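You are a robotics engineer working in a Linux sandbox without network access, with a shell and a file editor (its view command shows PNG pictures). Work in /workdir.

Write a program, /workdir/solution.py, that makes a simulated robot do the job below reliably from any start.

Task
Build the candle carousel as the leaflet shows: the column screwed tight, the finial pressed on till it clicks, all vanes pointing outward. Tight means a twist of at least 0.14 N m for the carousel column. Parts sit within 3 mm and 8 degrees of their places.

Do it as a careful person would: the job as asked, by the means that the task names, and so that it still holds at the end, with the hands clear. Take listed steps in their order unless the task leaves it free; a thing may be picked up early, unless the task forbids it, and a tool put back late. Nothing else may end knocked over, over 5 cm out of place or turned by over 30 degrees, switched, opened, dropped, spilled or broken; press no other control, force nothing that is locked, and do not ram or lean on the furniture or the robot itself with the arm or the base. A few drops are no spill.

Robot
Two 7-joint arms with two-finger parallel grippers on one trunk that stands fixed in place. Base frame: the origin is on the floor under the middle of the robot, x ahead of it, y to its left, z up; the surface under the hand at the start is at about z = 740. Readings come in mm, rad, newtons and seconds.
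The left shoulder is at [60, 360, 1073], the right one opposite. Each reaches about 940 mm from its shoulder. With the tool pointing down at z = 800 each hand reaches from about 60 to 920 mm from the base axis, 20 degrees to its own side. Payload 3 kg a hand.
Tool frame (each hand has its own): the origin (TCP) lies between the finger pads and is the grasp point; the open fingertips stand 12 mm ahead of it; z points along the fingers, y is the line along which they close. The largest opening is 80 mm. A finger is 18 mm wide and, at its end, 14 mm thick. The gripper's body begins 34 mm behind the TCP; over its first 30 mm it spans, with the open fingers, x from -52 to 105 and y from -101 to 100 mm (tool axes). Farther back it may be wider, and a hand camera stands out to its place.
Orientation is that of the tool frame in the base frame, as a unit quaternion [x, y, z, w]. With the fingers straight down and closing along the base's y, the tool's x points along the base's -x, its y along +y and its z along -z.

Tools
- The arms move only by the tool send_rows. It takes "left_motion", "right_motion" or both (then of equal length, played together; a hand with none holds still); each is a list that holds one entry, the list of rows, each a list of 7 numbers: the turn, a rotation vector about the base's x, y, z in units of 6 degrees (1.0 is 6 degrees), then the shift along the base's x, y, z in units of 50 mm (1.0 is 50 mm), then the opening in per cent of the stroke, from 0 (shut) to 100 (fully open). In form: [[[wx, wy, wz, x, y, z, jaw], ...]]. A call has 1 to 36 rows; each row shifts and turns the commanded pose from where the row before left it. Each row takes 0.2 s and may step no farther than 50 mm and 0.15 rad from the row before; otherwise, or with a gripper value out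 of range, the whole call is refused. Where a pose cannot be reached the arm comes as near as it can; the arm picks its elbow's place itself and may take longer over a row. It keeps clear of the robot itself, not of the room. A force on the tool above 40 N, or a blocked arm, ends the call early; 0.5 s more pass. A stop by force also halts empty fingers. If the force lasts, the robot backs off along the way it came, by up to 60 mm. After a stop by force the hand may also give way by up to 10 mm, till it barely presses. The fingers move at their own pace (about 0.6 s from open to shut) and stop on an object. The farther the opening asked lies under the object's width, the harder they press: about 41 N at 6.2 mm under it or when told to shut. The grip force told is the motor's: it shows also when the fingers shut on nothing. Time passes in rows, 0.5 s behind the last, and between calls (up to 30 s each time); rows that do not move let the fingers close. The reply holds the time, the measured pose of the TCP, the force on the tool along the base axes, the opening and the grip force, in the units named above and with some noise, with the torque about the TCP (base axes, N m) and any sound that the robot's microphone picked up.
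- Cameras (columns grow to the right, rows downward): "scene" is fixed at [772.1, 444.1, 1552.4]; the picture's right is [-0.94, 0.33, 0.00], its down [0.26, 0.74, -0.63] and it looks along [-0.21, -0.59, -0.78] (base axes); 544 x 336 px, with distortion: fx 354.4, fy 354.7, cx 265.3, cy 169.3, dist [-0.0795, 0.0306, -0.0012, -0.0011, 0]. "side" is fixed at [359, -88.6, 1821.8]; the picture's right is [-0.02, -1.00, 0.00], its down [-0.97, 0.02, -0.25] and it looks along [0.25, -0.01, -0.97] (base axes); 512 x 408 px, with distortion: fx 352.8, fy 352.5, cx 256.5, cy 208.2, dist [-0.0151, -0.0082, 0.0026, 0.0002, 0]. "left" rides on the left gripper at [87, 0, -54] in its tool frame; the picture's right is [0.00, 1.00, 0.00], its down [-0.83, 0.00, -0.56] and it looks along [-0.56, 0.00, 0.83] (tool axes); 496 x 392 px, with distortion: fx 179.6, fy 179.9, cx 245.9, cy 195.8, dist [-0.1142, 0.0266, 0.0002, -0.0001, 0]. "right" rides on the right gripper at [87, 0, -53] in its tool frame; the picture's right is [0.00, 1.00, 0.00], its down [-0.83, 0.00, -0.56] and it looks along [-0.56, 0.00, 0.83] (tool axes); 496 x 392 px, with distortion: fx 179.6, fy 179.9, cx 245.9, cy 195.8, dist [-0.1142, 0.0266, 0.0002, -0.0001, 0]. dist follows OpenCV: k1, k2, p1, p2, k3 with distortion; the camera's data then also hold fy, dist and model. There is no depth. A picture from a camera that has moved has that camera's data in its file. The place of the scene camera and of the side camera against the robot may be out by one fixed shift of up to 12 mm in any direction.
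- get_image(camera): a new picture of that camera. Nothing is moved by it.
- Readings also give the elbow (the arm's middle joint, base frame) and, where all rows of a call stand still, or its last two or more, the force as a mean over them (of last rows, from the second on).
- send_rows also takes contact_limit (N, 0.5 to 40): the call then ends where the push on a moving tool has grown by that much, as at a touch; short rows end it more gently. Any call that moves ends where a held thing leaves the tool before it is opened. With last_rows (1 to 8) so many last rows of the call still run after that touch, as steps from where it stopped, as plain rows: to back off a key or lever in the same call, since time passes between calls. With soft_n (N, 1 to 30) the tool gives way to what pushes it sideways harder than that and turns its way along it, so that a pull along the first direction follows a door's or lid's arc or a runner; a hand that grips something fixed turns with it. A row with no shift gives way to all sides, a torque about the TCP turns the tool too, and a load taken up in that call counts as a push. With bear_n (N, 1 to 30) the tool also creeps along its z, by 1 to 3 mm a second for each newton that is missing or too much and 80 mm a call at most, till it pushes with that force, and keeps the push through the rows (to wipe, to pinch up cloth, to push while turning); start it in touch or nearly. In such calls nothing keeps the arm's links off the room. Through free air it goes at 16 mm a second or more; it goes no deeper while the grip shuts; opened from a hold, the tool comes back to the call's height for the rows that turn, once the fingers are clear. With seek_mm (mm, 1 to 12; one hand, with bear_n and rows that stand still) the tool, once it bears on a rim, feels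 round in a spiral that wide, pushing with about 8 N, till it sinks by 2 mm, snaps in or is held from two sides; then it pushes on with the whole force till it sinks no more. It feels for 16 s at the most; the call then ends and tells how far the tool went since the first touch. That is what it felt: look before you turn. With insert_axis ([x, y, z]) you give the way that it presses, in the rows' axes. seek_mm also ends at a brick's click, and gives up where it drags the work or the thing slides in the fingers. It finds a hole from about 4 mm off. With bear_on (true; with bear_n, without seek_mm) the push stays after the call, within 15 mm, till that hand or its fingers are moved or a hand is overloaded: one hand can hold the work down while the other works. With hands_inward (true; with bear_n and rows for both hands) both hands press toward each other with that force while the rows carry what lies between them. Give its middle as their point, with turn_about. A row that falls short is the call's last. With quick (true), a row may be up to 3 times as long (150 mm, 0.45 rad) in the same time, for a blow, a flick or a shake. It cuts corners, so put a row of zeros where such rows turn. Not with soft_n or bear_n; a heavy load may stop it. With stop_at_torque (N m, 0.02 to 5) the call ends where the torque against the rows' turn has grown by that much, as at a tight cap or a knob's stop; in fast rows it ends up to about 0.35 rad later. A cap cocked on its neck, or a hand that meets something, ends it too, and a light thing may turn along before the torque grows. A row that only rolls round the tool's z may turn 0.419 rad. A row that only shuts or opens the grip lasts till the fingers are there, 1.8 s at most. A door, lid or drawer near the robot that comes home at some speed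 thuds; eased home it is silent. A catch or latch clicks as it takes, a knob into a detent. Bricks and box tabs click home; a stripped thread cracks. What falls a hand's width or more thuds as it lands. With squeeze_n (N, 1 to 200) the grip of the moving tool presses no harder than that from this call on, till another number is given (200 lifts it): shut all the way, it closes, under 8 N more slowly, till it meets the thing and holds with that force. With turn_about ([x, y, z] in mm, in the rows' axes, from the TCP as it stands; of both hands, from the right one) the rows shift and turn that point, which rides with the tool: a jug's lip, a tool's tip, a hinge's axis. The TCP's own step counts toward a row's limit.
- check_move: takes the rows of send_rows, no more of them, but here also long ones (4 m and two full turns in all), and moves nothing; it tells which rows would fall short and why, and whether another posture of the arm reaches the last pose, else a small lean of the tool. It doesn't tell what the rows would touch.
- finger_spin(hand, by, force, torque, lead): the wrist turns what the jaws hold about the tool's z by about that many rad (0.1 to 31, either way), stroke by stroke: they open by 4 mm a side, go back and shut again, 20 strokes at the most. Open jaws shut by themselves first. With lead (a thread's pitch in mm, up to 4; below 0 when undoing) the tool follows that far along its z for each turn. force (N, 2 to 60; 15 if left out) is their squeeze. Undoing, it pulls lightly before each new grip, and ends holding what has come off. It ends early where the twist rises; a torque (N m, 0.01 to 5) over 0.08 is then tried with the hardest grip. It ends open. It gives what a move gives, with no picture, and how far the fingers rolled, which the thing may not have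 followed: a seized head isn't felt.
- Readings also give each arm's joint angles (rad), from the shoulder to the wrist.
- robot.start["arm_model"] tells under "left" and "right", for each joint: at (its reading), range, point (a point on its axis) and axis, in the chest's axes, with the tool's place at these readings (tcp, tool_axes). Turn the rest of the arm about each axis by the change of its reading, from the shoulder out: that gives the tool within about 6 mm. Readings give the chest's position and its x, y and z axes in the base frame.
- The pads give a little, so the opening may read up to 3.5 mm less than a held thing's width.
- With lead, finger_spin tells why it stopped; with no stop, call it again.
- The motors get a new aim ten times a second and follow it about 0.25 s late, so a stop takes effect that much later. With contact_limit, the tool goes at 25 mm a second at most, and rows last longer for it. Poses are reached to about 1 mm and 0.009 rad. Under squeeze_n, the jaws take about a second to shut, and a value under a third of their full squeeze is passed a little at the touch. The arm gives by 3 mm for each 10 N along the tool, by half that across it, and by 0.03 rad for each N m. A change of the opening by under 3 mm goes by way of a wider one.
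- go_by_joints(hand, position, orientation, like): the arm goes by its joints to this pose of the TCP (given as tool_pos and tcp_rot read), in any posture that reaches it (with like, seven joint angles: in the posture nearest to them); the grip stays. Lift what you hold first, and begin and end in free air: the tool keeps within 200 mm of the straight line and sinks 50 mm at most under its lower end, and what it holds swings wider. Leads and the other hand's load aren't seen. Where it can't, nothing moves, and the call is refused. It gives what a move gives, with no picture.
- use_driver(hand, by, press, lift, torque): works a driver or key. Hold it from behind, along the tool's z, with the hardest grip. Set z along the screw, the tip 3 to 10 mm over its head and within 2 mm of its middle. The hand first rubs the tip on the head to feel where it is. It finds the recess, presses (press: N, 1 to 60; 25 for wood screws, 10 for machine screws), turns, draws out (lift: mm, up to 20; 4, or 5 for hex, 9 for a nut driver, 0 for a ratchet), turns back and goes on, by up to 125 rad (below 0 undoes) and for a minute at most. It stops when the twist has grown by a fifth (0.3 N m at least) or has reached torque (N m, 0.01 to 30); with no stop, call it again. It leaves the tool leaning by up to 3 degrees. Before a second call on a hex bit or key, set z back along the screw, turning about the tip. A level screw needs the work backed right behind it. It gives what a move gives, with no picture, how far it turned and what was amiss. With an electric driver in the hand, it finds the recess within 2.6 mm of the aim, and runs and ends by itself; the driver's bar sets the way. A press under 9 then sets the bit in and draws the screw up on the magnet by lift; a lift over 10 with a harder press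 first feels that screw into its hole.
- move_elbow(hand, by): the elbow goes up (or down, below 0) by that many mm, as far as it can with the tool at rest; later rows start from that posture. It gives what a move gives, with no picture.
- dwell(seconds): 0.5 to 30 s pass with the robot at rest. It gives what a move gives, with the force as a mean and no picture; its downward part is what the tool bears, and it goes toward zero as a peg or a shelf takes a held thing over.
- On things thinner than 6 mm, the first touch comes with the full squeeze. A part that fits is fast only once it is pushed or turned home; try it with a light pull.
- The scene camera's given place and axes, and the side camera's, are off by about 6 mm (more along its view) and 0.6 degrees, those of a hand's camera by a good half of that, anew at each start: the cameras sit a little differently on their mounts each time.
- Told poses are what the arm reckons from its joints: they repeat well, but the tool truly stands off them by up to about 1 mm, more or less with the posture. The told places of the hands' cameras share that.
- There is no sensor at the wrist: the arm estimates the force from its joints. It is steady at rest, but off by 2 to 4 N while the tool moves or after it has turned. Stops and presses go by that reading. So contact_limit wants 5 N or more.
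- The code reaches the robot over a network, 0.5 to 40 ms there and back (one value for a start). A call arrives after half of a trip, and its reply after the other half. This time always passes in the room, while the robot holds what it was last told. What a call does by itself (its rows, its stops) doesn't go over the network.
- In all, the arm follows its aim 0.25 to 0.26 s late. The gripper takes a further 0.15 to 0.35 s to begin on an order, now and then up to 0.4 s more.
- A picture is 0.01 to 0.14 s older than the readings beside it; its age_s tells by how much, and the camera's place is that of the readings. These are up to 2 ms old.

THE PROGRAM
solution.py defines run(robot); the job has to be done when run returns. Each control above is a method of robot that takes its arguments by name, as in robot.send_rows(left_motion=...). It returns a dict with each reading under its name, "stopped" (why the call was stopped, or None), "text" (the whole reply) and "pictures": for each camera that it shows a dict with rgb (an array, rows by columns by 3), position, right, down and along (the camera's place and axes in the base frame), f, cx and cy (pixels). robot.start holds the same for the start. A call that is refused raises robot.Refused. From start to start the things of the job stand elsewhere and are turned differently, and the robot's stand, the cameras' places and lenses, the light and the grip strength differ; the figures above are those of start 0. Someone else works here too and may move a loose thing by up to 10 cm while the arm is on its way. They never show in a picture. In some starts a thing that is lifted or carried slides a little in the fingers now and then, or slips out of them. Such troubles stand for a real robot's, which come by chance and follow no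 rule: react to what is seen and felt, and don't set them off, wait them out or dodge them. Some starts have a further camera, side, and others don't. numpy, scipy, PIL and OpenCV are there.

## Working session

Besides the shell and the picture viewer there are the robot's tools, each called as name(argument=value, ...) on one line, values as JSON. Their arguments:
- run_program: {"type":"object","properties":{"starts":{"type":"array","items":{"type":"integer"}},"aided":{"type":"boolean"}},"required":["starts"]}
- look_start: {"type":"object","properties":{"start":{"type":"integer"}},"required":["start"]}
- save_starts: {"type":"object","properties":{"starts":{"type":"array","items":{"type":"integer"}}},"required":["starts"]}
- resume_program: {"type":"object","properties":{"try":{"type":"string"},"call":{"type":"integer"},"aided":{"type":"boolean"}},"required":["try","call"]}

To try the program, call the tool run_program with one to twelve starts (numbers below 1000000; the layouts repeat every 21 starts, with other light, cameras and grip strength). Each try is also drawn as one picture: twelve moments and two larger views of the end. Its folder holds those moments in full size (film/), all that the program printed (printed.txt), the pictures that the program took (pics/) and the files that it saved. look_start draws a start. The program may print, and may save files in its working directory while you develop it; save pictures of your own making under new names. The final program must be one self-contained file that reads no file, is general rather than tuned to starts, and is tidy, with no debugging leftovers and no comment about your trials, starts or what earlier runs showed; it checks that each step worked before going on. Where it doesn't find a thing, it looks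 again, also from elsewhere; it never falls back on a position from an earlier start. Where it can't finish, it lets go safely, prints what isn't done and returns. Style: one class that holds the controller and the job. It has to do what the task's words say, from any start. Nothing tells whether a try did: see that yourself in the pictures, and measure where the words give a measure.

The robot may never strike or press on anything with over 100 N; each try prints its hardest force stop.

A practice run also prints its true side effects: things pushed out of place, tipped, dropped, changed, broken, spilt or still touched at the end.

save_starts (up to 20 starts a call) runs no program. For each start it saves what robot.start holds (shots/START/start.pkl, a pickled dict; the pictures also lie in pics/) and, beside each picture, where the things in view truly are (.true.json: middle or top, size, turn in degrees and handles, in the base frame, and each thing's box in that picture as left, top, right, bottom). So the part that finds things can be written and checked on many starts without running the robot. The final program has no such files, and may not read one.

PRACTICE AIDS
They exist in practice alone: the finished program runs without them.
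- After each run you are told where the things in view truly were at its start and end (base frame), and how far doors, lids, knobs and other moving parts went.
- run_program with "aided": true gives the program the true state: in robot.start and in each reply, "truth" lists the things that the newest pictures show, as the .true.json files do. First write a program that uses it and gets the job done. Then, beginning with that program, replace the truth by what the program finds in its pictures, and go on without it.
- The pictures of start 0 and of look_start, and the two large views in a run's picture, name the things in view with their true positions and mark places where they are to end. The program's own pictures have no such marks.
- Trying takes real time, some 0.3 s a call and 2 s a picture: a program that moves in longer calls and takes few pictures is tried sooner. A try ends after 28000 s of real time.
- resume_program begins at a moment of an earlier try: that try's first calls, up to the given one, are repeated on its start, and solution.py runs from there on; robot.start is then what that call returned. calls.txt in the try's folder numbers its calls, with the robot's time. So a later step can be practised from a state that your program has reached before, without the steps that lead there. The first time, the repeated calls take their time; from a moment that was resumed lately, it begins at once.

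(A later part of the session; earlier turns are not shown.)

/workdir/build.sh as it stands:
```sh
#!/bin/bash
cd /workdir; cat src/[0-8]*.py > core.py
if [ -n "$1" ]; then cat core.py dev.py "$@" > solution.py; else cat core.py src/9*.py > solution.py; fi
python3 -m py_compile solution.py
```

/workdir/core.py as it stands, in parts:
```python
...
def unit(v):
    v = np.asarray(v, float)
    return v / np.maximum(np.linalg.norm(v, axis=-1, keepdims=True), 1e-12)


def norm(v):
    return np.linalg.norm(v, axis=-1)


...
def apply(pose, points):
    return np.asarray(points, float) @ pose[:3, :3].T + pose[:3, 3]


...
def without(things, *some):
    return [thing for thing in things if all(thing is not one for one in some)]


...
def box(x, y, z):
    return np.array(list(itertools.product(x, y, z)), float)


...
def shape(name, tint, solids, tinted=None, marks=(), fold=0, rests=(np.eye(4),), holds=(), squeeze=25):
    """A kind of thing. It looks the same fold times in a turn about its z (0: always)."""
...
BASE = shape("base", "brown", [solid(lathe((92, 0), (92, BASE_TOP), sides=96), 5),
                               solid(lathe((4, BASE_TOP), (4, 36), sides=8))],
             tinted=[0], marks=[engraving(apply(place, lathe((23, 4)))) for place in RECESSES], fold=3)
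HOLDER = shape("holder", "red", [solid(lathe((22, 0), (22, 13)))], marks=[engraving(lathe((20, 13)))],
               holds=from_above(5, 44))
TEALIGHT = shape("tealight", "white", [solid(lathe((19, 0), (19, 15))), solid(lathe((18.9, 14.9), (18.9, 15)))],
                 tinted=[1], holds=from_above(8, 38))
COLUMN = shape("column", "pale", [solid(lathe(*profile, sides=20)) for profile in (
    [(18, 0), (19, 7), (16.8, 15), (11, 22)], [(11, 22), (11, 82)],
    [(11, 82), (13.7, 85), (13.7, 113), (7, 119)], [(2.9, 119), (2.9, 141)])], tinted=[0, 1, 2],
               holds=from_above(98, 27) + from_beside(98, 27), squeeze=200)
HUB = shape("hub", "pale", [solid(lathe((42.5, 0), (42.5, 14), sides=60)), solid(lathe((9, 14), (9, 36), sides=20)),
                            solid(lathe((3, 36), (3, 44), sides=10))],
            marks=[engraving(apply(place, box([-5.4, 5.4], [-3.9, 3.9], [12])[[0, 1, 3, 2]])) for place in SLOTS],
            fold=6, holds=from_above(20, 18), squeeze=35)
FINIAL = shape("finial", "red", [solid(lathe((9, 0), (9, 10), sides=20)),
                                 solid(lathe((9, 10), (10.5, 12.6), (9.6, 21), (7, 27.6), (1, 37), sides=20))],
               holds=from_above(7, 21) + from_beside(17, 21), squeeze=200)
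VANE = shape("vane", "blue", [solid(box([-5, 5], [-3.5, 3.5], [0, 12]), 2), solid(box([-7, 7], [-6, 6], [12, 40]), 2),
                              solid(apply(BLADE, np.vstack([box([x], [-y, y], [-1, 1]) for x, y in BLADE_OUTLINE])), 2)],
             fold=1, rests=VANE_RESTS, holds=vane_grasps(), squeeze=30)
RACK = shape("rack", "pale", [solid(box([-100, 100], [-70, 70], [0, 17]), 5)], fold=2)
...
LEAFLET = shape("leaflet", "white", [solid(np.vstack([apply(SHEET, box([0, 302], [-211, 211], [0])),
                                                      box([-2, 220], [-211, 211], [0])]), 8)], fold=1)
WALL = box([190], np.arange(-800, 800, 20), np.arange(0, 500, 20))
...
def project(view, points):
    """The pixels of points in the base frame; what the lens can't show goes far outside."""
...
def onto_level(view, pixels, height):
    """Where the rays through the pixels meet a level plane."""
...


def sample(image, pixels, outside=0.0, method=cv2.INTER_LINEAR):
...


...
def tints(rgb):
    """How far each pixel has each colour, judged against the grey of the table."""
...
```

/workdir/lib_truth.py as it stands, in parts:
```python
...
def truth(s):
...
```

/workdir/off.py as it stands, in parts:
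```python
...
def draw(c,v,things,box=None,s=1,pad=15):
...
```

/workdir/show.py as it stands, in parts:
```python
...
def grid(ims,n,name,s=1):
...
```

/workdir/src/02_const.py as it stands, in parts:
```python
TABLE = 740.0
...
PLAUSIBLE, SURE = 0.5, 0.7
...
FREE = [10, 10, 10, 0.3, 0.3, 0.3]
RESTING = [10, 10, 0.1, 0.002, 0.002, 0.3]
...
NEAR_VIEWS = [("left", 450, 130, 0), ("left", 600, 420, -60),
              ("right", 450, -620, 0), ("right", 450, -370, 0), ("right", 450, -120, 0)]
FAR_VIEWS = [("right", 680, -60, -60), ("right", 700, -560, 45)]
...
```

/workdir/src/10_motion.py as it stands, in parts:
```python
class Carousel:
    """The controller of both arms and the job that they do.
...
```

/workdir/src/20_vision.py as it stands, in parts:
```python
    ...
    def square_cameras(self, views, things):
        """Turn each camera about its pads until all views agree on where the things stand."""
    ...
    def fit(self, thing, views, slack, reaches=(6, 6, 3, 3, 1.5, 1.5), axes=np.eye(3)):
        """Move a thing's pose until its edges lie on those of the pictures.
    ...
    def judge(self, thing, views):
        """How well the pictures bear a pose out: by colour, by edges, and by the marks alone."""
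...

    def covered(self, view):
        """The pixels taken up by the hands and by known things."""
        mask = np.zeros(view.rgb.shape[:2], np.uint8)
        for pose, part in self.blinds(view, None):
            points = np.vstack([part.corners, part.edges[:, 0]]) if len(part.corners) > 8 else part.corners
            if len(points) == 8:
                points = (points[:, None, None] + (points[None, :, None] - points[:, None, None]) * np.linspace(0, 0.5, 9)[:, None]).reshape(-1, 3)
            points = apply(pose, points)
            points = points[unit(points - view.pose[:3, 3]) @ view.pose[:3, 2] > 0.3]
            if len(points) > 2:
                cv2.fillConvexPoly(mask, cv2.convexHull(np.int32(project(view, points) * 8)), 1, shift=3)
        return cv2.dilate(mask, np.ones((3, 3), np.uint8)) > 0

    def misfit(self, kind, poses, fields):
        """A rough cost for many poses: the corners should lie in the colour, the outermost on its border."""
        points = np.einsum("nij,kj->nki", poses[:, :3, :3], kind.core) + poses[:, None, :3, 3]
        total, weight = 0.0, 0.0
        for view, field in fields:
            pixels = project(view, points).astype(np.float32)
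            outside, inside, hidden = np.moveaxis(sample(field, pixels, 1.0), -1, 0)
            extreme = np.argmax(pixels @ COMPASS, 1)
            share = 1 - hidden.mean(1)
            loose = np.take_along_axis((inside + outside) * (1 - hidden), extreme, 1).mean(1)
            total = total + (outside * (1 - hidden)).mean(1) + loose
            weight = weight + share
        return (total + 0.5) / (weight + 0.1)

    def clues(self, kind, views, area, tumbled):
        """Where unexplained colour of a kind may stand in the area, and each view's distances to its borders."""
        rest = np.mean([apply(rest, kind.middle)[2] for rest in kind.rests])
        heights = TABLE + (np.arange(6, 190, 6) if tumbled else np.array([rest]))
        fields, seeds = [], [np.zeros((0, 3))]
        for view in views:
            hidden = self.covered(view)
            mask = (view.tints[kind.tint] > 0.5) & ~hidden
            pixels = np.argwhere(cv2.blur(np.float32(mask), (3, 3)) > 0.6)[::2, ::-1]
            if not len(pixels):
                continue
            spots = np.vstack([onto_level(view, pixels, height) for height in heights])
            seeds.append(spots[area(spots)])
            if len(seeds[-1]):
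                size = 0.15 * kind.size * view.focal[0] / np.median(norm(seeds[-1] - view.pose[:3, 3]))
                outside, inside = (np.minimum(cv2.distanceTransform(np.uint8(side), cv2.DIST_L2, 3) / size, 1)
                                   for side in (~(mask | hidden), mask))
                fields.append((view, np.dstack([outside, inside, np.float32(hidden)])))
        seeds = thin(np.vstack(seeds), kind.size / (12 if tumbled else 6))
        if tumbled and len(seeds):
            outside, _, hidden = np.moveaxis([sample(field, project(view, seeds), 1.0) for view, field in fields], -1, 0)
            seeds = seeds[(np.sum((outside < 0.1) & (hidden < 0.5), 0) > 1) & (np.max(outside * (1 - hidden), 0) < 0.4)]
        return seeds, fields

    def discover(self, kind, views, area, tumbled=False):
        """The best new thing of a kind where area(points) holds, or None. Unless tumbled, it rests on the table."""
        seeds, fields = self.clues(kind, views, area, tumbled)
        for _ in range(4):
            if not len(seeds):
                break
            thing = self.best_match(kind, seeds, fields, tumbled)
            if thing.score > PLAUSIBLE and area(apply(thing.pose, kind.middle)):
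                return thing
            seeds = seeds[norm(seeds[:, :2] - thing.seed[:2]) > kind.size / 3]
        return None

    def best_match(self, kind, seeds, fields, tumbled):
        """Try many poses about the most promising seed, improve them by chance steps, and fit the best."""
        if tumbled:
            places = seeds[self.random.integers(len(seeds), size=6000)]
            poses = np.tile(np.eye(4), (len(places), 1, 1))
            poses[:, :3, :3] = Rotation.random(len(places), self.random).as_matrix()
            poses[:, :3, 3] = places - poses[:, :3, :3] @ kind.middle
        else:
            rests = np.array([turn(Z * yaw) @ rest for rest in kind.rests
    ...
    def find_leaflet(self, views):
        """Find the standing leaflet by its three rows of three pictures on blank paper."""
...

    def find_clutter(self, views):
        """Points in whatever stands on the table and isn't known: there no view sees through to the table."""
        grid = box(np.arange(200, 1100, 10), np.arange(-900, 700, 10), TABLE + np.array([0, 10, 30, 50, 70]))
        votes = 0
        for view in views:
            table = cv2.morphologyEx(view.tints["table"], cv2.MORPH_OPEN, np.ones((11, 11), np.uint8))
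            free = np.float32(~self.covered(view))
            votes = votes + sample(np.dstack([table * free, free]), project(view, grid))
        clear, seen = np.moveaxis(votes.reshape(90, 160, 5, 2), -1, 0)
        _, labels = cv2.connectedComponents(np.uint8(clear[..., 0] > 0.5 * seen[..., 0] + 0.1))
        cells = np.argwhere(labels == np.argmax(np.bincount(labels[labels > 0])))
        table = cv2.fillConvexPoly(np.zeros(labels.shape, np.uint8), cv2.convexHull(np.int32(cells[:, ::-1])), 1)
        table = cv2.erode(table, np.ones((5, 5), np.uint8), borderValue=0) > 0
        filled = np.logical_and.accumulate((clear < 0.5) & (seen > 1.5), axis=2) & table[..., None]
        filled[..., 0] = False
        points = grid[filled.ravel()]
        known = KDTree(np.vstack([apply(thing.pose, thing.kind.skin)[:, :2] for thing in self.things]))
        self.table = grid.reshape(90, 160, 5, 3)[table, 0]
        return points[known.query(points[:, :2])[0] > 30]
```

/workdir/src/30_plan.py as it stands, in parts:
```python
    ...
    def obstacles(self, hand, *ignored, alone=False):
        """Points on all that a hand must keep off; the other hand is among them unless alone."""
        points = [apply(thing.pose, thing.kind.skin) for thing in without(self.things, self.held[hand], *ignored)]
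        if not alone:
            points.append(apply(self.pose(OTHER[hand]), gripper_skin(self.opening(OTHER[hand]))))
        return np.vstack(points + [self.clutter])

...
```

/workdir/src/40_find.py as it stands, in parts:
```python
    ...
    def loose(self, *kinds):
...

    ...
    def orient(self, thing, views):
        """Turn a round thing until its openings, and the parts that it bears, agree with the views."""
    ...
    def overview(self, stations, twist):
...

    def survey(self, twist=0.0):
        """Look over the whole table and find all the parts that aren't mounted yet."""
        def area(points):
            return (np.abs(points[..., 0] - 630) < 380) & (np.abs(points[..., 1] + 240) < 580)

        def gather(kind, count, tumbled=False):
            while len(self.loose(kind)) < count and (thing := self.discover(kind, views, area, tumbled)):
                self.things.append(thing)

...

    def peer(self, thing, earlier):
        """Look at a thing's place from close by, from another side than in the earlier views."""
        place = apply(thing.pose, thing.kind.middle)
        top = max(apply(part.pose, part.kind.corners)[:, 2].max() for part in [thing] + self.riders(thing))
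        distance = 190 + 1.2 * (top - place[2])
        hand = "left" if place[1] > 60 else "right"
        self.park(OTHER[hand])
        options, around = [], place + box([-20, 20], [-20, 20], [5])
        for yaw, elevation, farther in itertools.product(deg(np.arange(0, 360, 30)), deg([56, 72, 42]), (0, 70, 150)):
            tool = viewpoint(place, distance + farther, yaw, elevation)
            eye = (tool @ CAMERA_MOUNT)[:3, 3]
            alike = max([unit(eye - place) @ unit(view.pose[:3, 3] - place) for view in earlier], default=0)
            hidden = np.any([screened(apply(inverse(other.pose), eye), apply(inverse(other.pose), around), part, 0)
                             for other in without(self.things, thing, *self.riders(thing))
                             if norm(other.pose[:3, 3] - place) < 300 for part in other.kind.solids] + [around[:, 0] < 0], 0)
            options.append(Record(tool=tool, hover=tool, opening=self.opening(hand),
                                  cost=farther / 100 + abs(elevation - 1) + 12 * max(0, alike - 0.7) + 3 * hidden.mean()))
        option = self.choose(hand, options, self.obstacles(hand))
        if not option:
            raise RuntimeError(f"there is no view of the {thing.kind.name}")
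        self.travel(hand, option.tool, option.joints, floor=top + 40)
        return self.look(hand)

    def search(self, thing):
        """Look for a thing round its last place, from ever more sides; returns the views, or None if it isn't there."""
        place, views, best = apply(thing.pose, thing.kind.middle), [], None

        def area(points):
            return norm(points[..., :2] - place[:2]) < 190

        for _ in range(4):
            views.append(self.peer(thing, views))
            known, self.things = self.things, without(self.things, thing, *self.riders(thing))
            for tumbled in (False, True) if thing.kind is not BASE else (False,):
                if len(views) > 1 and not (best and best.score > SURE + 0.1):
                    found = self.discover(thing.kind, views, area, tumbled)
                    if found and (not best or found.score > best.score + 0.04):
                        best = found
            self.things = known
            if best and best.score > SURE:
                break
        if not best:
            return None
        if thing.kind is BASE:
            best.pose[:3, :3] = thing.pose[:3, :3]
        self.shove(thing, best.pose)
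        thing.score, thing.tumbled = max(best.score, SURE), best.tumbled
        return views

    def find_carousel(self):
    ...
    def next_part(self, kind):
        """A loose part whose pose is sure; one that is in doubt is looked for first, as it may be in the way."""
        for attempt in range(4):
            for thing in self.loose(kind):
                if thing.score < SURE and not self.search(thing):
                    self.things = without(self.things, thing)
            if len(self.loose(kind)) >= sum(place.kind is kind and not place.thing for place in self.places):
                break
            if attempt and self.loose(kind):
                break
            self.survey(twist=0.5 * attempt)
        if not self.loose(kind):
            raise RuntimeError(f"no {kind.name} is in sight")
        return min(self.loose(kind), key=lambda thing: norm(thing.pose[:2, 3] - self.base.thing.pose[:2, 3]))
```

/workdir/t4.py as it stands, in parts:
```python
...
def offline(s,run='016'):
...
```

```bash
        turned = thing.kind is VANE and off[0, 0] < np.cos(deg(8))
        return norm(off[:2, 3]) < 2.5 and abs(off[2, 3]) < 2.5 and off[2, 2] > np.cos(deg(7)) and not turned

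    def insert(self, hand, place):
        """Bring the held part over its place, measure both, and lower it in; after a miss, feel beside."""
        thing, parent, seat = self.held[hand], place.on.thing, SEATS[place.kind.name]
        option = self.seating(hand, place, thing.hold, thing.grasp.width)
        if not option:
            raise RuntimeError(f"the {thing.kind.name} can't be brought to its place")
        self.travel(hand, option.hover, option.joints)
        aside = 0 if thing.kind is VANE else -30
        views = self.glance(hand, (aside, 35, 0), (aside, -35, 0))
        self.check_hold(hand, views[-1])
        if thing.kind is VANE and not stands_in_hand(thing.hold):
            raise RuntimeError("the vane has slid too far in the fingers")
        self.locate(parent, views, ROCKING if parent.kind is HUB or parent.kind is COLUMN else RESTING)

        def goal(height, probe=(0, 0)):
            tool = self.seat(place) @ shift(0, 0, height) @ turn(Z * option.yaw) @ thing.hold
            across = unit(tool[:3, 1] * [1, 1, 0])
            return shift(probe[0] * np.cross(Z, across) + probe[1] * across) @ tool

        def height():
            return apply(inverse(self.seat(place)), thing.pose[:3, 3])[2]

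        self.line(hand, goal(50))
        self.line(hand, goal(seat.entry + 14), 60, contact_limit=8)
        self.sounds = ""
        for probe in PROBES:
            self.settle(hand, goal(seat.entry + 3.5, probe), 25)
            for force in (seat.force, seat.force + 5):
                self.line(hand, goal(seat.stop - 1 - force / 3, probe), 12, contact_limit=force)
                if height() < seat.stop + seat.tolerance:
                    return
                if height() > seat.entry - 4.5:
                    break
        self.line(hand, goal(50), 60)
        raise RuntimeError(f"the {thing.kind.name} doesn't go into its place")

    def roll(self, hand, angle, step, **options):
        count = int(np.ceil(abs(angle) / step))
        return count > 0 and self.rows(hand, [(self.aim[hand][:3, 2] * angle / count, np.zeros(3))] * count, **options)

    def screw(self, hand):
        """Turn the gripped column down stroke by stroke, pressing so that the base stays, and try that it is tight."""
        low, high = self.model[hand]["range"][6]
        sense = np.sign(self.forward(hand, self.joints(hand))[2][6] @ self.aim[hand][:3, 2])

        def room(way):
            joint = self.joints(hand)[6]
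            return max(0.0, (high - joint if way * sense > 0 else joint - low) - 0.5)

        def stroke(angle, step, press, torque):
            self.line(hand, shift(0, 0, -press) @ self.aim[hand], 20)
            stopped = self.roll(hand, angle, step, stop_at_torque=torque)
            self.line(hand, shift(0, 0, self.pose(hand)[2, 3] - self.aim[hand][2, 3]) @ self.aim[hand], 20)
            return stopped

        start, down = self.pose(hand), False
        for count in range(1, 14):
            if down:
                self.grip(hand, 0, squeeze_n=200)
                self.tight = stroke(0.7, 0.025, 5, TIGHT)
                if self.tight:
                    return
                down = False
            else:
                self.grip(hand, 0, squeeze_n=30)
                down = stroke(room(1), 0.25, 4.5, 0.15) or count > 7
            self.grip(hand, 40)
            self.roll(hand, -min(room(-1), 1.0 if down else 5.0), 0.41)
            self.line(hand, shift(start[:3, 3] - min(count, 5) * Z - self.aim[hand][:3, 3]) @ self.aim[hand], 20)
        raise RuntimeError("the column doesn't get tight")

    def index_hub(self, hand, place):
        """With the vane just put in, turn the hub on by a slot, and to where the leaflet shows it."""
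        hub, centre = place.on.thing, place.on.thing.pose[:3, 3]
        angle = wrap(heading(self.seat(place.on)[:3, 0]) - heading(hub.pose[:3, 0]), deg(60))
        angle -= deg(60) if self.next_place() else 0
        if abs(angle) > deg(2):
            self.line(hand, shift(0, 0, self.pose(hand)[2, 3] + 1 - self.aim[hand][2, 3]) @ self.aim[hand], 20)
            turns = [shift(centre) @ turn(Z * part) @ shift(-centre) for part in np.linspace(0, angle, 12)]
            poses = [part @ self.aim[hand] for part in turns]
            self.rows(hand, [difference(*pair)[::-1] for pair in zip(poses, poses[1:])])
            self.shove(hub, turns[-1] @ hub.pose)

    def confirm(self, hand, place):
        """See that the part just let go sits in its place; otherwise it counts as loose again."""
        thing, views = place.thing, self.glance(hand, (-25, 35, 0))
        try:
            self.locate(place.on.thing, views, ROCKING if place.on.kind is HUB else RESTING)
            self.locate(thing, views, ROCKING)
        except RuntimeError:
            thing.score = 0.0
        if thing.score < PLAUSIBLE or not self.is_seated(thing, place):
            place.thing, thing.score = None, 0.0
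            raise RuntimeError(f"the {thing.kind.name} doesn't sit in its place")

    def mount(self, place):
        hand = self.fetch(place)
        if hand is None:
            return
        self.insert(hand, place)
        place.thing, self.held[hand] = self.held[hand], None
        place.thing.pose, place.thing.tumbled = self.seat(place), False
        if place.kind is COLUMN:
            self.screw(hand)
        if place.kind is VANE:
            self.index_hub(hand, place)
        self.let_go(hand, 3 if place.kind is VANE else 5)
        self.confirm(hand, place)

    def recover(self):
        """Free both hands after a setback."""
        for hand in HANDS:
            if not self.held[hand] and not self.is_parked(hand):
                self.let_go(hand, 4)
        for hand in HANDS:
            if self.held[hand]:
                self.line(hand, shift(0, 0, 15) @ self.aim[hand], 40)
                self.put_down(hand)

    def build(self):
        for hand in HANDS:
            self.calibrate(hand, self.develop(hand, self.robot.start["pictures"][hand]))
        self.list_places()
        roomy, troubled = False, False
        for _ in range(SETBACKS):
            try:
                if troubled:
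                    self.recover()
                if not self.base.thing:
                    self.survey()
                if any(part.score < PLAUSIBLE for part in [self.base.thing] + self.riders(self.base.thing)):
                    self.find_carousel()
                if not roomy:
                    roomy = True
                    self.make_room()
                while place := self.next_place():
                    self.mount(place)
                for hand in HANDS:
                    self.park(hand)
                print("The carousel is built.")
                return
            except RuntimeError as setback:
                print(f"Setback: {setback}.")
                troubled = True
E
python3 - <<'E'
p='/workdir/src/06_shapes.py'; s=open(p).read()
s=s.replace('family=(role, cost, side, lean, roll),','family=(role, cost, side, lean, roll, *approach),').replace('''                   cost=cost + abs(lean)''','''                   square=roll == 0, cost=cost + abs(lean)''')
s=s.replace('''def apart(''','''def fitting(kind, hold, width, role):
    """The plain grasps of a role that leave room for a hand which has this hold already."""
    other = apply(hold, gripper_skin(width + 14))
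    return [grasp for grasp in kind.grasps if grasp.role == role and grasp.cost == 0
            and min(gaps(grasp.pose, grasp.opening, other, floor=-np.inf)) > 3]


def stands_in_hand(hold):
    """Whether a vane is held by its post's top so that the hand will clear the finial and the other vanes."""
    lean = np.arctan2(-hold[0, 2], -hold[2, 2])
    return deg(-5) < lean < deg(24) and hold[1, 1] > 0.99 and 36.5 < hold[2, 3] < 45 and abs(hold[0, 3]) < 5


def apart(''')
open(p,'w').write(s)
p='/workdir/src/60_job.py'; s=open(p).read()
s=s.replace('''        for holder in [add(HOLDER, self.base, recess) for recess in RECESSES]:
''','''        for holder in [add(HOLDER, self.base, recess) for recess in RECESSES]:
''')
open(p,'w').write(s)
E
cat > src/90_run.py <<'E'


def run(robot):
    Carousel(robot).build()
E
./build.sh; cat > t4.py <<'E'
from off import *
import sys,cProfile,pstats
def offline(s,run='016'):
    c=boot(s); L=load(run+'_start%d'%s); V=views(c,L,'survey')+views(c,L,'start'); c.now=start(s); c.list_places()
    it=iter([V,[]]); c.overview=lambda *a:next(it); c.survey(); return c,V
if __name__=='__main__':
  ims=[]
  for s in map(int,sys.argv[1:]):
    t0=time.time(); c,V=offline(s); T=truth(s); print(s,'%.0fs'%(time.time()-t0))
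    for k in (BASE,RACK,HUB,COLUMN,HOLDER,TEALIGHT,FINIAL,VANE):
        print('   ',k.name,*['%s%.2f%s'%(err(t,T)[0].round().astype(int),t.score,'T'*t.tumbled) for t in c.loose(k)],end=';')
    b=c.base.thing; print(' yaw err %.1f'%np.degrees(wrap(heading(b.pose[:3,0])-deg(err(b,T)[1]['yaw']+90),deg(120))))
    im=np.zeros((330,540,3),np.uint8); px=lambda p:((700-p[:,1])/3).astype(int).clip(0,539); py=lambda p:((1150-p[:,0])/3).astype(int).clip(0,329)
    im[py(c.table),px(c.table)]=120
    for t in c.things: p=apply(t.pose,t.kind.skin); im[py(p),px(p)]=(80,160,255)
    for p in c.clutter[np.argsort(c.clutter[:,2])]: cv2.circle(im,(int(px(p[None])[0]),int(py(p[None])[0])),1,(255,int(np.clip((p[2]-750)*4,0,255)),0),-1)
    for _,p in c.free_spots(): cv2.circle(im,(int(px(p[None])[0]),int(py(p[None])[0])),4,(0,255,0),-1)
    ims.append(im)
  grid(ims,3,'a')
E
time python3 t4.py 0 1 2 3 5 8
```

```text
0 13s
    base [ 2 -2  0]0.84;    rack [ 695 -394  748]0.73;    hub [ 2 -2  0]0.81;    column [ 2 -1 -1]0.80;    holder [ 1 -2  0]0.86 [ 2 -2  0]0.88 [ 1 -2  0]0.87;    tealight [ 1 -2  1]0.92 [ 2 -2  1]0.89 [ 2 -2  1]0.85;    finial [ 3 -1  1]0.88;    vane [ 5 -3  0]0.73 [ 1 -2  0]0.88 [ 1 -1  0]0.82 [ 2 -1  0]0.81; yaw err -0.0
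1 20s
    base [-3  0 -1]0.86;    rack [ 719 -385  748]0.85;    hub [-2  0  0]0.87;    column;    holder [-2  0  0]0.91 [-3 -1  0]0.90 [-3 -1  0]0.87;    tealight [-2  0  1]0.92 [-3  0  1]0.75 [-2  0  1]0.89;    finial [-3  1  0]0.93;    vane [-4  1  0]0.81 [-2  1  0]0.86; yaw err -0.0
2 20s
    base [-2 -2  0]0.79;    rack [ 764 -428  748]0.71;    hub [-2 -1  0]0.84;    column;    holder [-3 -2  0]0.81 [-2 -2  0]0.86 [-2 -1  0]0.88;    tealight [ 0 -1  1]0.86 [-1 -1  1]0.78 [-1 -2  1]0.74;    finial [-2 -1  0]0.90;    vane [-3 -2  0]0.81 [-2 -1  0]0.90 [-3 -1  0]0.87 [-3 -1  0]0.87; yaw err 0.3
3 20s
    base [0 0 0]0.81;    rack [ 696 -372  748]0.77;    hub [  0   0 -31]0.82T;    column;    holder [0 0 0]0.88 [-1  0  0]0.83 [ 1 -1  0]0.85;    tealight [2 0 1]0.74 [0 0 1]0.75 [ 0 -1  1]0.87;    finial [1 0 0]0.91;    vane [1 0 0]0.82 [1 0 0]0.84 [ 0  0 -1]0.78 [1 0 0]0.77; yaw err 0.2
5 14s
    base [ 0 -1  0]0.81;    rack [ 723 -487  748]0.71;    hub [ 0 -1  0]0.75;    column [ 1 -2 -1]0.74;    holder [ 0 -1  0]0.79 [ 0 -1  0]0.80 [ 0 -2  0]0.82;    tealight [2 0 1]0.79 [1 0 1]0.79 [ 1 -1  1]0.87;    finial [ 0 -1  0]0.89;    vane [ 1 -1  0]0.83 [ 1 -1  0]0.83 [ 1 -1  0]0.84 [ 0 -1  0]0.80 [ 2 -1  0]0.75 [  2  -7 -15]0.55; yaw err -0.3
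8 13s
    base [-1 -1  0]0.81;    rack [ 771 -386  748]0.77;    hub [-2 -1  0]0.83;    column [-1 -1 -1]0.89;    holder [-3 -2  0]0.88 [-1 -1  1]0.93 [-1 -1  0]0.93;    tealight [0 0 1]0.82 [ 0 -1  1]0.80 [-1  0  1]0.76;    finial [-1 -1  0]0.97;    vane [-1  0  0]0.91 [-3 -2  0]0.78 [-2 -2  0]0.91 [-1 -1  0]0.83 [ 4 -6 -6]0.61 [-1 -1  0]0.91; yaw err 0.5
real	1m42.366s
user	1m40.466s
sys	0m1.518s
```

View /workdir/v/a.png

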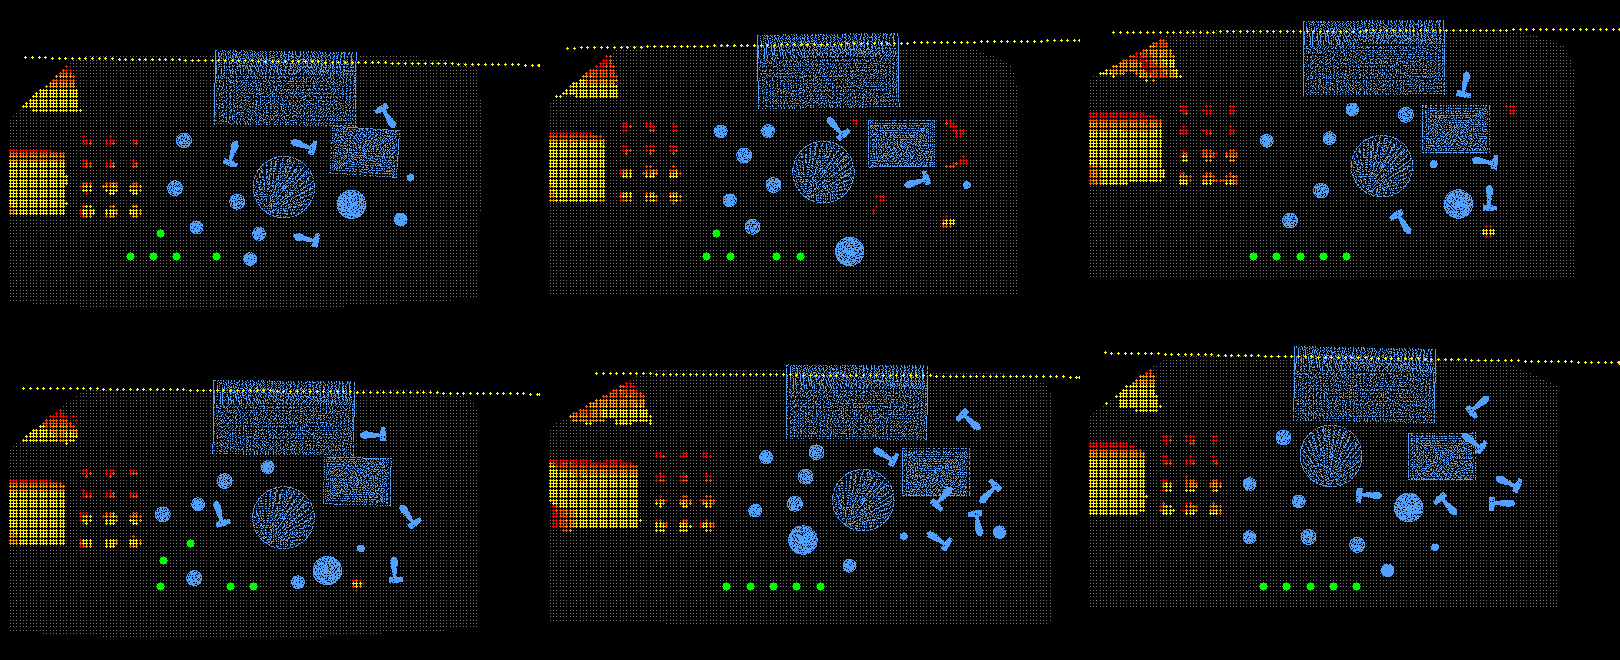

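```bash
cd /workdir && cat > t5.py <<'E'
from t4 import *
bm=Carousel.best_match
def spy(self,kind,seeds,fields,tumbled):
    t0=time.time(); t=bm(self,kind,seeds,fields,tumbled)
    if kind.name in KINDS: print('   ',kind.name,'T'*tumbled,len(seeds),t.seed.round(),apply(t.pose,kind.middle).round(),'%.2f %.1fs'%(t.score,time.time()-t0))
    return t
Carousel.best_match=spy
KINDS=sys.argv[2].split(',')
for s in map(int,sys.argv[1].split(',')):
    c,V=offline(s)
    print([(t['name'][-6:],t['centre']) for t in truth(s) if any(k in t['name'] for k in KINDS)])
grid([draw(c,v,c.things,s=1.3) for v in V[2:5]+V[-1:]],2,'b')
E
python3 t5.py 3,1 vane,column,hub
```

```text
    hub  357 [ 923. -802.  740.] [ 940. -799.  762.] 0.13 0.3s
    hub  346 [ 301. -801.  740.] [ 296. -801.  762.] 0.26 0.2s
    hub  335 [ 375. -818.  740.] [ 359. -800.  762.] 0.21 0.2s
    hub  328 [ 736. -799.  740.] [ 735. -800.  762.] 0.15 0.3s
    column  547 [ 840. -767.  740.] [ 795. -777.  799.] 0.07 0.2s
    column  538 [ 535. -771.  740.] [ 534. -776.  799.] 0.17 0.3s
    column  527 [ 469. -771.  740.] [ 448. -776.  799.] 0.25 0.2s
    column  518 [993. 317. 740.] [989. 339. 800.] 0.10 0.2s
    vane  96 [ 809. -421.  740.] [ 838. -419.  751.] 0.82 0.5s
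    vane  72 [ 617. -496.  740.] [ 595. -527.  751.] 0.84 0.4s
    vane  47 [604.  40. 740.] [600.  38. 750.] 0.78 0.3s
    vane  22 [ 424. -486.  740.] [ 431. -487.  751.] 0.77 0.2s
    vane  1 [505. 340. 740.] [511. 372. 751.] 0.37 0.1s
    vane T 112 [497. 335. 800.] [517. 356. 786.] 0.40 0.5s
    vane T 1 [527. 339. 830.] [516. 343. 802.] 0.38 0.5s
    column  550 [ 839. -768.  740.] [ 884. -772.  799.] 0.11 0.4s
    column  540 [ 534. -771.  740.] [ 498. -775.  799.] 0.18 0.3s
    column  529 [ 468. -770.  740.] [ 449. -775.  799.] 0.25 0.3s
    column  520 [ 644. -772.  740.] [ 662. -775.  800.] 0.15 0.3s
    column T 8891 [ 867. -785.  794.] [ 847. -801.  784.] 0.16 0.7s
    column T 8521 [ 986. -624.  800.] [1029. -595.  786.] 0.09 0.6s
    column T 8191 [966. 304. 800.] [959. 325. 783.] 0.18 0.6s
    column T 7899 [ 956. -544.  812.] [ 994. -572.  781.] 0.07 0.6s
    hub  356 [ 909. -792.  740.] [ 881. -796.  762.] 0.15 0.4s
    hub  343 [ 305. -798.  740.] [ 292. -801.  762.] 0.24 0.3s
    hub  331 [ 738. -798.  740.] [ 737. -797.  762.] 0.16 0.4s
    hub  320 [ 653. -800.  740.] [ 582. -798.  762.] 0.19 0.3s
    hub T 9861 [971. 296. 776.] [971. 315. 789.] 0.18 0.6s
    hub T 9551 [ 432. -295.  746.] [ 428. -282.  731.] 0.82 0.7s
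[('e vane', [430.0, -487.0, 751.0]), ('e vane', [594.0, -527.0, 751.0]), ('e vane', [600.0, 38.0, 751.0]), ('e vane', [646.0, -327.0, 765.0]), ('e vane', [696.0, -328.0, 765.0]), ('e vane', [837.0, -419.0, 751.0]), ('column', [387.0, -370.0, 811.0]), ('ne hub', [428.0, -282.0, 762.0])]
    hub  321 [ 395. -222.  740.] [ 396. -229.  762.] 0.77 0.1s
    column  455 [ 840. -767.  740.] [ 844. -771.  799.] 0.11 0.3s
    column  445 [ 468. -772.  740.] [ 466. -770.  800.] 0.19 0.3s
    column  434 [ 643. -768.  740.] [ 677. -773.  799.] 0.16 0.3s
    column  422 [ 512. -769.  740.] [ 493. -772.  799.] 0.18 0.3s
    vane  140 [ 796. -276.  740.] [ 794. -275.  751.] 0.29 0.5s
    vane  132 [ 735. -234.  740.] [ 761. -227.  751.] 0.39 0.5s
    vane  117 [ 767. -185.  740.] [ 770. -191.  751.] 0.81 0.5s
    vane  117 [ 783. -255.  740.] [ 776. -253.  751.] 0.29 0.5s
    vane  101 [ 753. -241.  740.] [ 781. -219.  751.] 0.20 0.5s
    vane  92 [ 764. -512.  740.] [ 759. -508.  751.] 0.27 0.5s
    vane  81 [ 633. -450.  740.] [ 608. -429.  751.] 0.86 0.5s
    vane  96 [ 783. -258.  740.] [ 775. -251.  751.] 0.31 0.5s
    vane  83 [ 780. -227.  740.] [ 765. -236.  751.] 0.35 0.5s
    vane  78 [ 764. -512.  740.] [ 759. -507.  751.] 0.27 0.4s
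    vane  68 [ 738. -262.  740.] [ 766. -250.  751.] 0.41 0.5s
    vane T 1147 [ 771. -241.  758.] [ 776. -270.  741.] 0.25 0.7s
    vane T 1008 [ 802. -275.  746.] [ 807. -240.  729.] 0.44 0.7s
    vane T 959 [ 748. -263.  746.] [ 764. -259.  766.] 0.33 0.7s
    vane T 824 [ 801. -234.  746.] [ 818. -242.  751.] 0.45 0.6s
    column  473 [ 469. -771.  740.] [ 460. -777.  799.] 0.22 0.3s
    column  462 [ 818. -768.  740.] [ 842. -770.  799.] 0.11 0.3s
    column  450 [ 513. -771.  740.] [ 461. -840.  800.] 0.17 0.3s
    column  443 [ 642. -772.  740.] [ 568. -770.  800.] 0.15 0.4s
    column T 6468 [ 857. -763.  782.] [ 841. -750.  797.] 0.18 0.7s
    column T 6294 [ 452. -797.  758.] [ 458. -794.  773.] 0.23 0.7s
    column T 6041 [ 320. -807.  746.] [ 302. -812.  724.] 0.31 0.6s
    column T 5967 [ 387. -776.  800.] [ 360. -809.  767.] 0.25 0.6s
[('e vane', [536.0, -304.0, 751.0]), ('e vane', [610.0, -430.0, 751.0]), ('e vane', [664.0, -546.0, 751.0]), ('e vane', [771.0, -257.0, 751.0]), ('e vane', [774.0, -543.0, 751.0]), ('e vane', [774.0, -192.0, 751.0]), ('column', [485.0, -523.0, 811.0]), ('ne hub', [398.0, -229.0, 762.0])]
```

View /workdir/v/b.png

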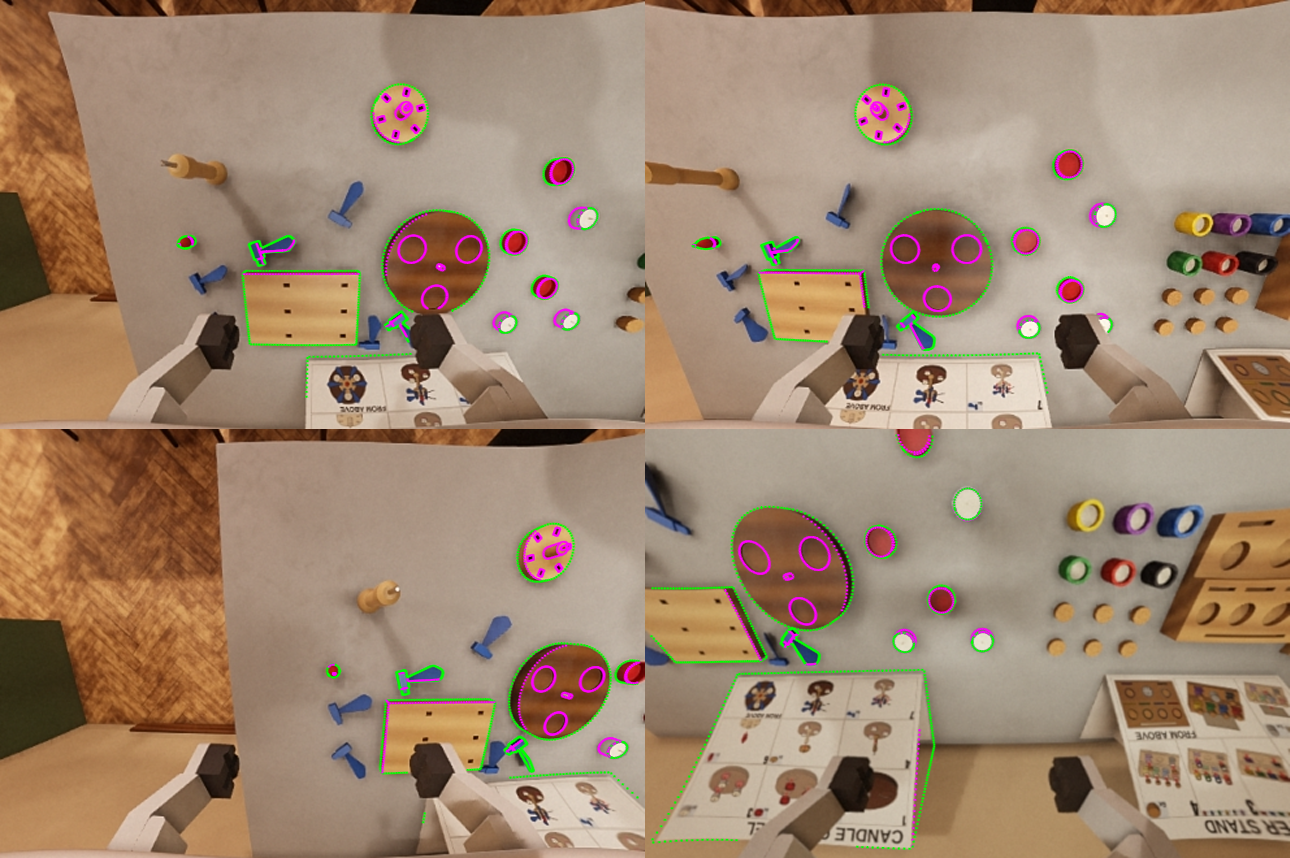

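```bash
cd /workdir && python3 - <<'E'
p='/workdir/src/20_vision.py'; s=open(p).read()
a=s.index('    def covered('); b=s.index('    def misfit(')
s=s[:a]+'''    def covered(self, view, things=()):
        """The pixels taken up by the hands and by the given things."""
        mask = np.zeros(view.rgb.shape[:2], np.uint8)
        for pose, part in view.blinds + [(thing.pose, part) for thing in things for part in thing.kind.solids]:
            points = part.corners
            if len(points) == 8:
                points = np.linspace(points[:, None], points[None], 17).reshape(-1, 3)
            points = apply(pose, points)
            points = points[unit(points - view.pose[:3, 3]) @ view.pose[:3, 2] > 0.3]
            if len(points) > 2:
                cv2.fillConvexPoly(mask, cv2.convexHull(np.int32(project(view, points) * 8)), 1, shift=3)
        return cv2.dilate(mask, np.ones((3, 3), np.uint8)) > 0

    def beyond_table(self, view):
        """The pixels whose rays miss the table."""
        height, width = view.rgb.shape[:2]
        spots = onto_level(view, box(np.arange(4, height, 8), np.arange(4, width, 8), [0])[:, 1::-1], TABLE)
        missed = KDTree(self.table).query(spots)[0].reshape(len(range(4, height, 8)), -1) > 10
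        return cv2.resize(np.float32(missed), (width, height)) > 0.5

'''+s[b:]
s=s.replace('''        total, weight = 0.0, 0.0
''','''        total = np.maximum(0, TABLE - 2 - points[..., 2].min(1)) / 5
''').replace('''            share = 1 - hidden.mean(1)
''','').replace('''            total = total + (outside * (1 - hidden)).mean(1) + loose
            weight = weight + share
        return (total + 0.5) / (weight + 0.1)''','''            total = total + ((outside - 0.7) * (1 - hidden)).mean(1) + loose
        return total''')
s=s.replace('''            hidden = self.covered(view)
            mask = (view.tints[kind.tint] > 0.5) & ~hidden
''','''            alike = [thing for thing in self.things if thing.kind.tint == kind.tint or thing.kind is LEAFLET]
            unknown = self.covered(view, alike) | self.beyond_table(view)
            mask = (view.tints[kind.tint] > 0.5) & ~unknown
            hidden = unknown | (self.covered(view, self.things) & ~mask)
''')
a=s.index('    def discover('); b=s.index('    def best_match(')
s=s[:a]+'''    def discover(self, kind, views, area, tumbled, misses):
        """A new thing of a kind where area(points) holds, or None. Unless tumbled, it rests on the table.

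        Poor matches are added to misses, and their places aren't tried again.
        """
        seeds, fields = self.clues(kind, views, area, tumbled)
        for _ in range(5):
            for miss in misses:
                seeds = seeds[norm(seeds[:, :2] - miss.seed[:2]) > kind.size / 3]
            if not len(seeds):
                break
            thing = self.best_match(kind, seeds, fields, tumbled)
            if not area(apply(thing.pose, kind.middle)) or apply(thing.pose, kind.corners)[:, 2].min() < TABLE - 4:
                thing.score = 0.0
            if thing.score > PLAUSIBLE:
                return thing
            misses.append(thing)
        return None

'''+s[b:]
a=s.index('    def find_clutter(')
s=s[:a]+'''    def map_table(self, views):
        """Note the table's extent; returns points in all that stands on it, where no view sees through to the table."""
        grid = box(np.arange(200, 1100, 10), np.arange(-900, 700, 10), TABLE + np.array([0, 10, 30, 50, 70]))
        grid, votes = grid.reshape(90, 160, 5, 3), 0
        for view in views:
            table = cv2.morphologyEx(view.tints["table"], cv2.MORPH_OPEN, np.ones((11, 11), np.uint8))
            free = np.float32(~self.covered(view))
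            votes = votes + sample(np.dstack([table * free, free]), project(view, grid))
        clear, seen = np.moveaxis(votes, -1, 0)
        _, labels = cv2.connectedComponents(np.uint8(clear[..., 0] > 0.5 * seen[..., 0] + 0.1))
        cells = np.argwhere(labels == np.argmax(np.bincount(labels[labels > 0])))
        table = cv2.fillConvexPoly(np.zeros(labels.shape, np.uint8), cv2.convexHull(np.int32(cells[:, ::-1])), 1)
        table = cv2.erode(table, np.ones((5, 5), np.uint8), borderValue=0) > 0
        self.table = grid[table, 0]
        filled = np.logical_and.accumulate((clear < 0.5) & (seen > 1.5), axis=2) & table[..., None]
        return grid[:, :, 1:][filled[..., 1:]]
'''
open(p,'w').write(s)

p='/workdir/src/40_find.py'; s=open(p).read()
a=s.index('    def survey('); b=s.index('    def peer(')
s=s[:a]+'''    def lacking(self, kind):
        """How many parts of a kind are still to be found."""
        wanted = sum(place.kind is kind and not place.thing for place in self.places) if kind.grasps else 1
        return wanted - len(self.loose(kind))

    def gather(self, kind, views):
        """Find the things of a kind that are lacking; failing that, note where they may be."""
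        def area(points):
            return (np.abs(points[..., 0] - 630) < 380) & (points[..., 1] < 340)

        doubtful = []
        for tumbled in (False, True) if kind.grasps else (False,):
            misses = []
            while self.lacking(kind) > 0 and (thing := self.discover(kind, views, area, tumbled, misses)):
                self.things.append(thing)
            doubtful += misses
        for thing in sorted(doubtful, key=lambda thing: -thing.score):
            middles = [apply(other.pose, kind.middle) for other in [thing] + self.loose(kind)]
            if self.lacking(kind) > 0 and thing.score > 0.25 and np.sum(norm(middles - middles[0]) < 40) == 1:
                self.things.append(thing)

    def explain_clutter(self):
        known = KDTree(np.vstack([apply(thing.pose, thing.kind.skin)[:, :2] for thing in self.things]))
        self.clutter = self.clutter[known.query(self.clutter[:, :2])[0] > 30]

    def survey(self, twist=0.0):
        """Look over the whole table and find all the parts that aren't mounted yet."""
        views = self.overview(NEAR_VIEWS, twist)
        self.things = without(self.things, *self.loose(LEAFLET)) + [self.find_leaflet(views)]
        views += self.overview(FAR_VIEWS, twist)
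        self.clutter = self.map_table(views)
        parts = HUB, COLUMN, HOLDER, TEALIGHT, FINIAL
        self.things = without(self.things, *self.loose(*parts, VANE))
        for kind in (BASE, RACK, *parts):
            self.gather(kind, views)
        if not self.base.thing:
            if not self.loose(BASE):
                raise RuntimeError("the base isn't in sight")
            self.square_cameras(views, self.loose(BASE, HUB, HOLDER, TEALIGHT))
            for thing in self.loose(BASE, RACK, *parts):
                self.fit(thing, views, FREE if thing.tumbled else RESTING)
                thing.score = self.judge(thing, views).score
            self.orient(self.loose(BASE)[0], views)
            self.base.thing = self.loose(BASE)[0]
        self.gather(VANE, views)
        self.explain_clutter()

'''+s[b:]
s=s.replace('self.discover(thing.kind, views, area, tumbled)','self.discover(thing.kind, views, area, tumbled, [])')
s=s.replace('''        thing.score, thing.tumbled = max(best.score, SURE), best.tumbled
''','''        thing.score, thing.tumbled = max(best.score, SURE), best.tumbled
        self.explain_clutter()
''')
s=s.replace('''            if len(self.loose(kind)) >= sum(place.kind is kind and not place.thing for place in self.places):
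                break
            if attempt and self.loose(kind):
                break
''','''            if self.loose(kind):
                break
''')
open(p,'w').write(s)
p='/workdir/src/30_plan.py'; s=open(p).read()
s=s.replace('''        if not alone:
''','''        points += [apply(leaflet.pose, WALL) for leaflet in self.loose(LEAFLET)]
        if not alone:
''')
open(p,'w').write(s)
E
./build.sh; sed -i "s/^    ims.append(im)/    ims.append(im)/" t4.py; (python3 t4.py 0 1 2 3 4 5 > /tmp/a.txt & python3 t4.py 6 7 8 9 10 > /tmp/b.txt; wait); cat /tmp/a.txt /tmp/b.txt | sed 's/  */ /g'
```

```text
0 19s
 base [ 2 -1 0]0.82; rack [ 695 -394 748]0.72; hub [ 2 -1 0]0.82; column [ 2 -1 -1]0.84; holder [ 2 -2 1]0.86 [ 2 -2 0]0.87 [ 3 -1 0]0.89; tealight [ 2 -2 1]0.92 [ 2 -2 1]0.88 [ 2 -2 1]0.85; finial [ 3 -1 1]0.91; vane [ 4 -1 0]0.76 [-5 1 0]0.76 [ 2 -1 0]0.92 [ 2 -2 9]0.83T [-3 -2 1]0.65T [ 2 -1 -3]0.86T; yaw err -0.2
1 12s
 base [-3 0 -1]0.85; rack [ 719 -385 748]0.85; hub [-3 0 0]0.87; column [-2 1 -1]0.86; holder [-4 -1 0]0.90 [-2 0 0]0.91 [-3 -1 0]0.87; tealight [-2 0 1]0.92 [-3 0 1]0.74 [-2 0 1]0.89; finial [-3 1 0]0.93; vane [-4 0 0]0.80 [-5 0 0]0.77 [-2 1 0]0.86 [-3 0 0]0.90 [-4 0 0]0.77 [-3 1 0]0.86; yaw err -0.0
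2 25s
 base [-2 -1 0]0.77; rack [ 764 -428 748]0.71; hub [-2 -1 0]0.82T; column [-1 0 -1]0.88; holder [-3 -1 0]0.82 [-2 -2 0]0.86 [-2 -1 0]0.88; tealight [ 0 -2 1]0.74 [ 0 -1 1]0.85 [-1 -1 1]0.79; finial [-2 -1 0]0.90; vane [-2 6 0]0.63 [-2 0 0]0.90 [-2 -1 0]0.90 [-2 -1 0]0.91 [131 589 0]0.45 [0 3 6]0.42T; yaw err 0.4
3 21s
 base [ 0 -1 0]0.83; rack [ 696 -372 748]0.78; hub [ 0 0 -1]0.83T; column [ 0 -1 -1]0.79; holder [-1 -1 0]0.87 [-2 0 0]0.83 [ 0 -1 0]0.87; tealight [1 0 1]0.76 [0 0 1]0.75 [ 0 -1 1]0.80; finial [0 0 0]0.92; vane [8 2 1]0.52T [ 0 -1 7]0.80T [ 2 -1 -2]0.90T [ 1 -2 -2]0.89T [ 0 0 -2]0.83T [ 0 -1 -2]0.86T; yaw err 0.2
4 14s
 base [-1 -1 0]0.82; rack [ 761 -446 748]0.72; hub [-1 0 0]0.81; column [-1 0 -1]0.81; holder [-1 0 0]0.88 [-1 0 0]0.88 [-1 -1 0]0.87; tealight [ 0 -1 1]0.64 [ 1 -1 1]0.64 [0 0 1]0.66; finial [-1 0 1]0.90; vane [-2 -1 0]0.75 [-1 0 0]0.87 [-1 1 0]0.75 [-2 1 0]0.89 [-2 -1 0]0.76 [-3 -1 7]0.75T; yaw err -0.1
5 14s
 base [ 0 -1 0]0.81; rack [ 723 -487 748]0.71; hub [ 0 -1 0]0.75; column [ 0 -2 -1]0.73; holder [ 0 -1 0]0.78 [ 0 -1 0]0.80 [ 0 -2 0]0.82; tealight [1 0 1]0.79 [2 0 1]0.80 [ 1 -1 1]0.86; finial [ 0 -1 0]0.89; vane [ 1 -1 0]0.86 [ 1 -1 0]0.83 [ 1 -1 0]0.83 [ 0 -1 0]0.80 [ 1 -1 0]0.84 [ 6 4 -1]0.61T; yaw err -0.3
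6 15s
 base [-2 0 0]0.81; rack [ 724 -398 748]0.76; hub [-2 0 -1]0.80T; column [-3 0 -1]0.74; holder [-2 -1 0]0.89 [-2 -1 0]0.86 [-3 0 0]0.84; tealight [-2 0 1]0.92 [-2 1 1]0.74 [-2 0 1]0.86; finial [-3 1 0]0.90; vane [ 5 -12 -7]0.69 [-4 1 0]0.75 [ 0 0 -10]0.51 [-3 1 0]0.84 [-5 -3 0]0.71 [ 6 -13 -7]0.67; yaw err -0.2
7 29s
 base [-1 0 -1]0.73; rack; hub [-1 -1 -2]0.80T; column [-1 -1 -1]0.68; holder [-3 -2 0]0.70 [-3 -1 0]0.72 [-102 215 1]0.21; tealight [ 1 -1 1]0.84 [0 0 1]0.81 [-1 0 1]0.74; finial [-1 0 0]0.78; vane [-3 0 0]0.80 [0 0 0]0.71T [-2 -1 -2]0.80T [-1 -1 -2]0.87T [-1 -1 -2]0.85T [118 574 28]0.39T; yaw err 0.4
8 17s
 base [-1 -1 0]0.83; rack [ 771 -386 748]0.78; hub [-2 -1 0]0.82; column [-1 -1 -1]0.88; holder [-3 -2 0]0.88 [-1 -1 1]0.93 [-1 -1 0]0.93; tealight [0 0 1]0.83 [ 0 -1 1]0.80 [-1 0 1]0.76; finial [-1 -1 0]0.97; vane [-1 0 0]0.92 [-3 -2 0]0.75 [-2 -2 0]0.91 [-1 -1 0]0.91 [ 8 -1 0]0.74 [-10 0 5]0.51T; yaw err 0.6
9 13s
 base [-3 -1 -1]0.92; rack [ 681 -426 748]0.78; hub [-3 -1 0]0.85; column [-2 -1 -1]0.91; holder [-3 0 0]0.91 [-3 -1 0]0.90 [-3 -1 0]0.89; tealight [-3 0 1]0.79 [-2 -1 1]0.91 [-2 -1 1]0.85; finial [-3 -1 0]0.81; vane [-3 -1 0]0.79 [-4 0 0]0.81 [-6 -1 0]0.69 [-3 -1 0]0.89 [-4 0 0]0.78 [-3 0 0]0.88; yaw err -0.2
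10 11s
 base [ 1 -1 0]0.77; rack [ 690 -431 748]0.72; hub [2 0 0]0.79; column [ 1 0 -1]0.79; holder [ 1 -1 0]0.77 [ 1 -1 0]0.82 [ 2 -1 0]0.77; tealight [1 0 1]0.64 [ 4 -1 1]0.60 [1 1 1]0.65; finial [1 0 0]0.82; vane [1 0 0]0.84 [2 0 0]0.79 [ 1 -1 0]0.76 [1 0 0]0.82 [2 0 0]0.80 [ 1 -1 0]0.88; yaw err -0.7
```

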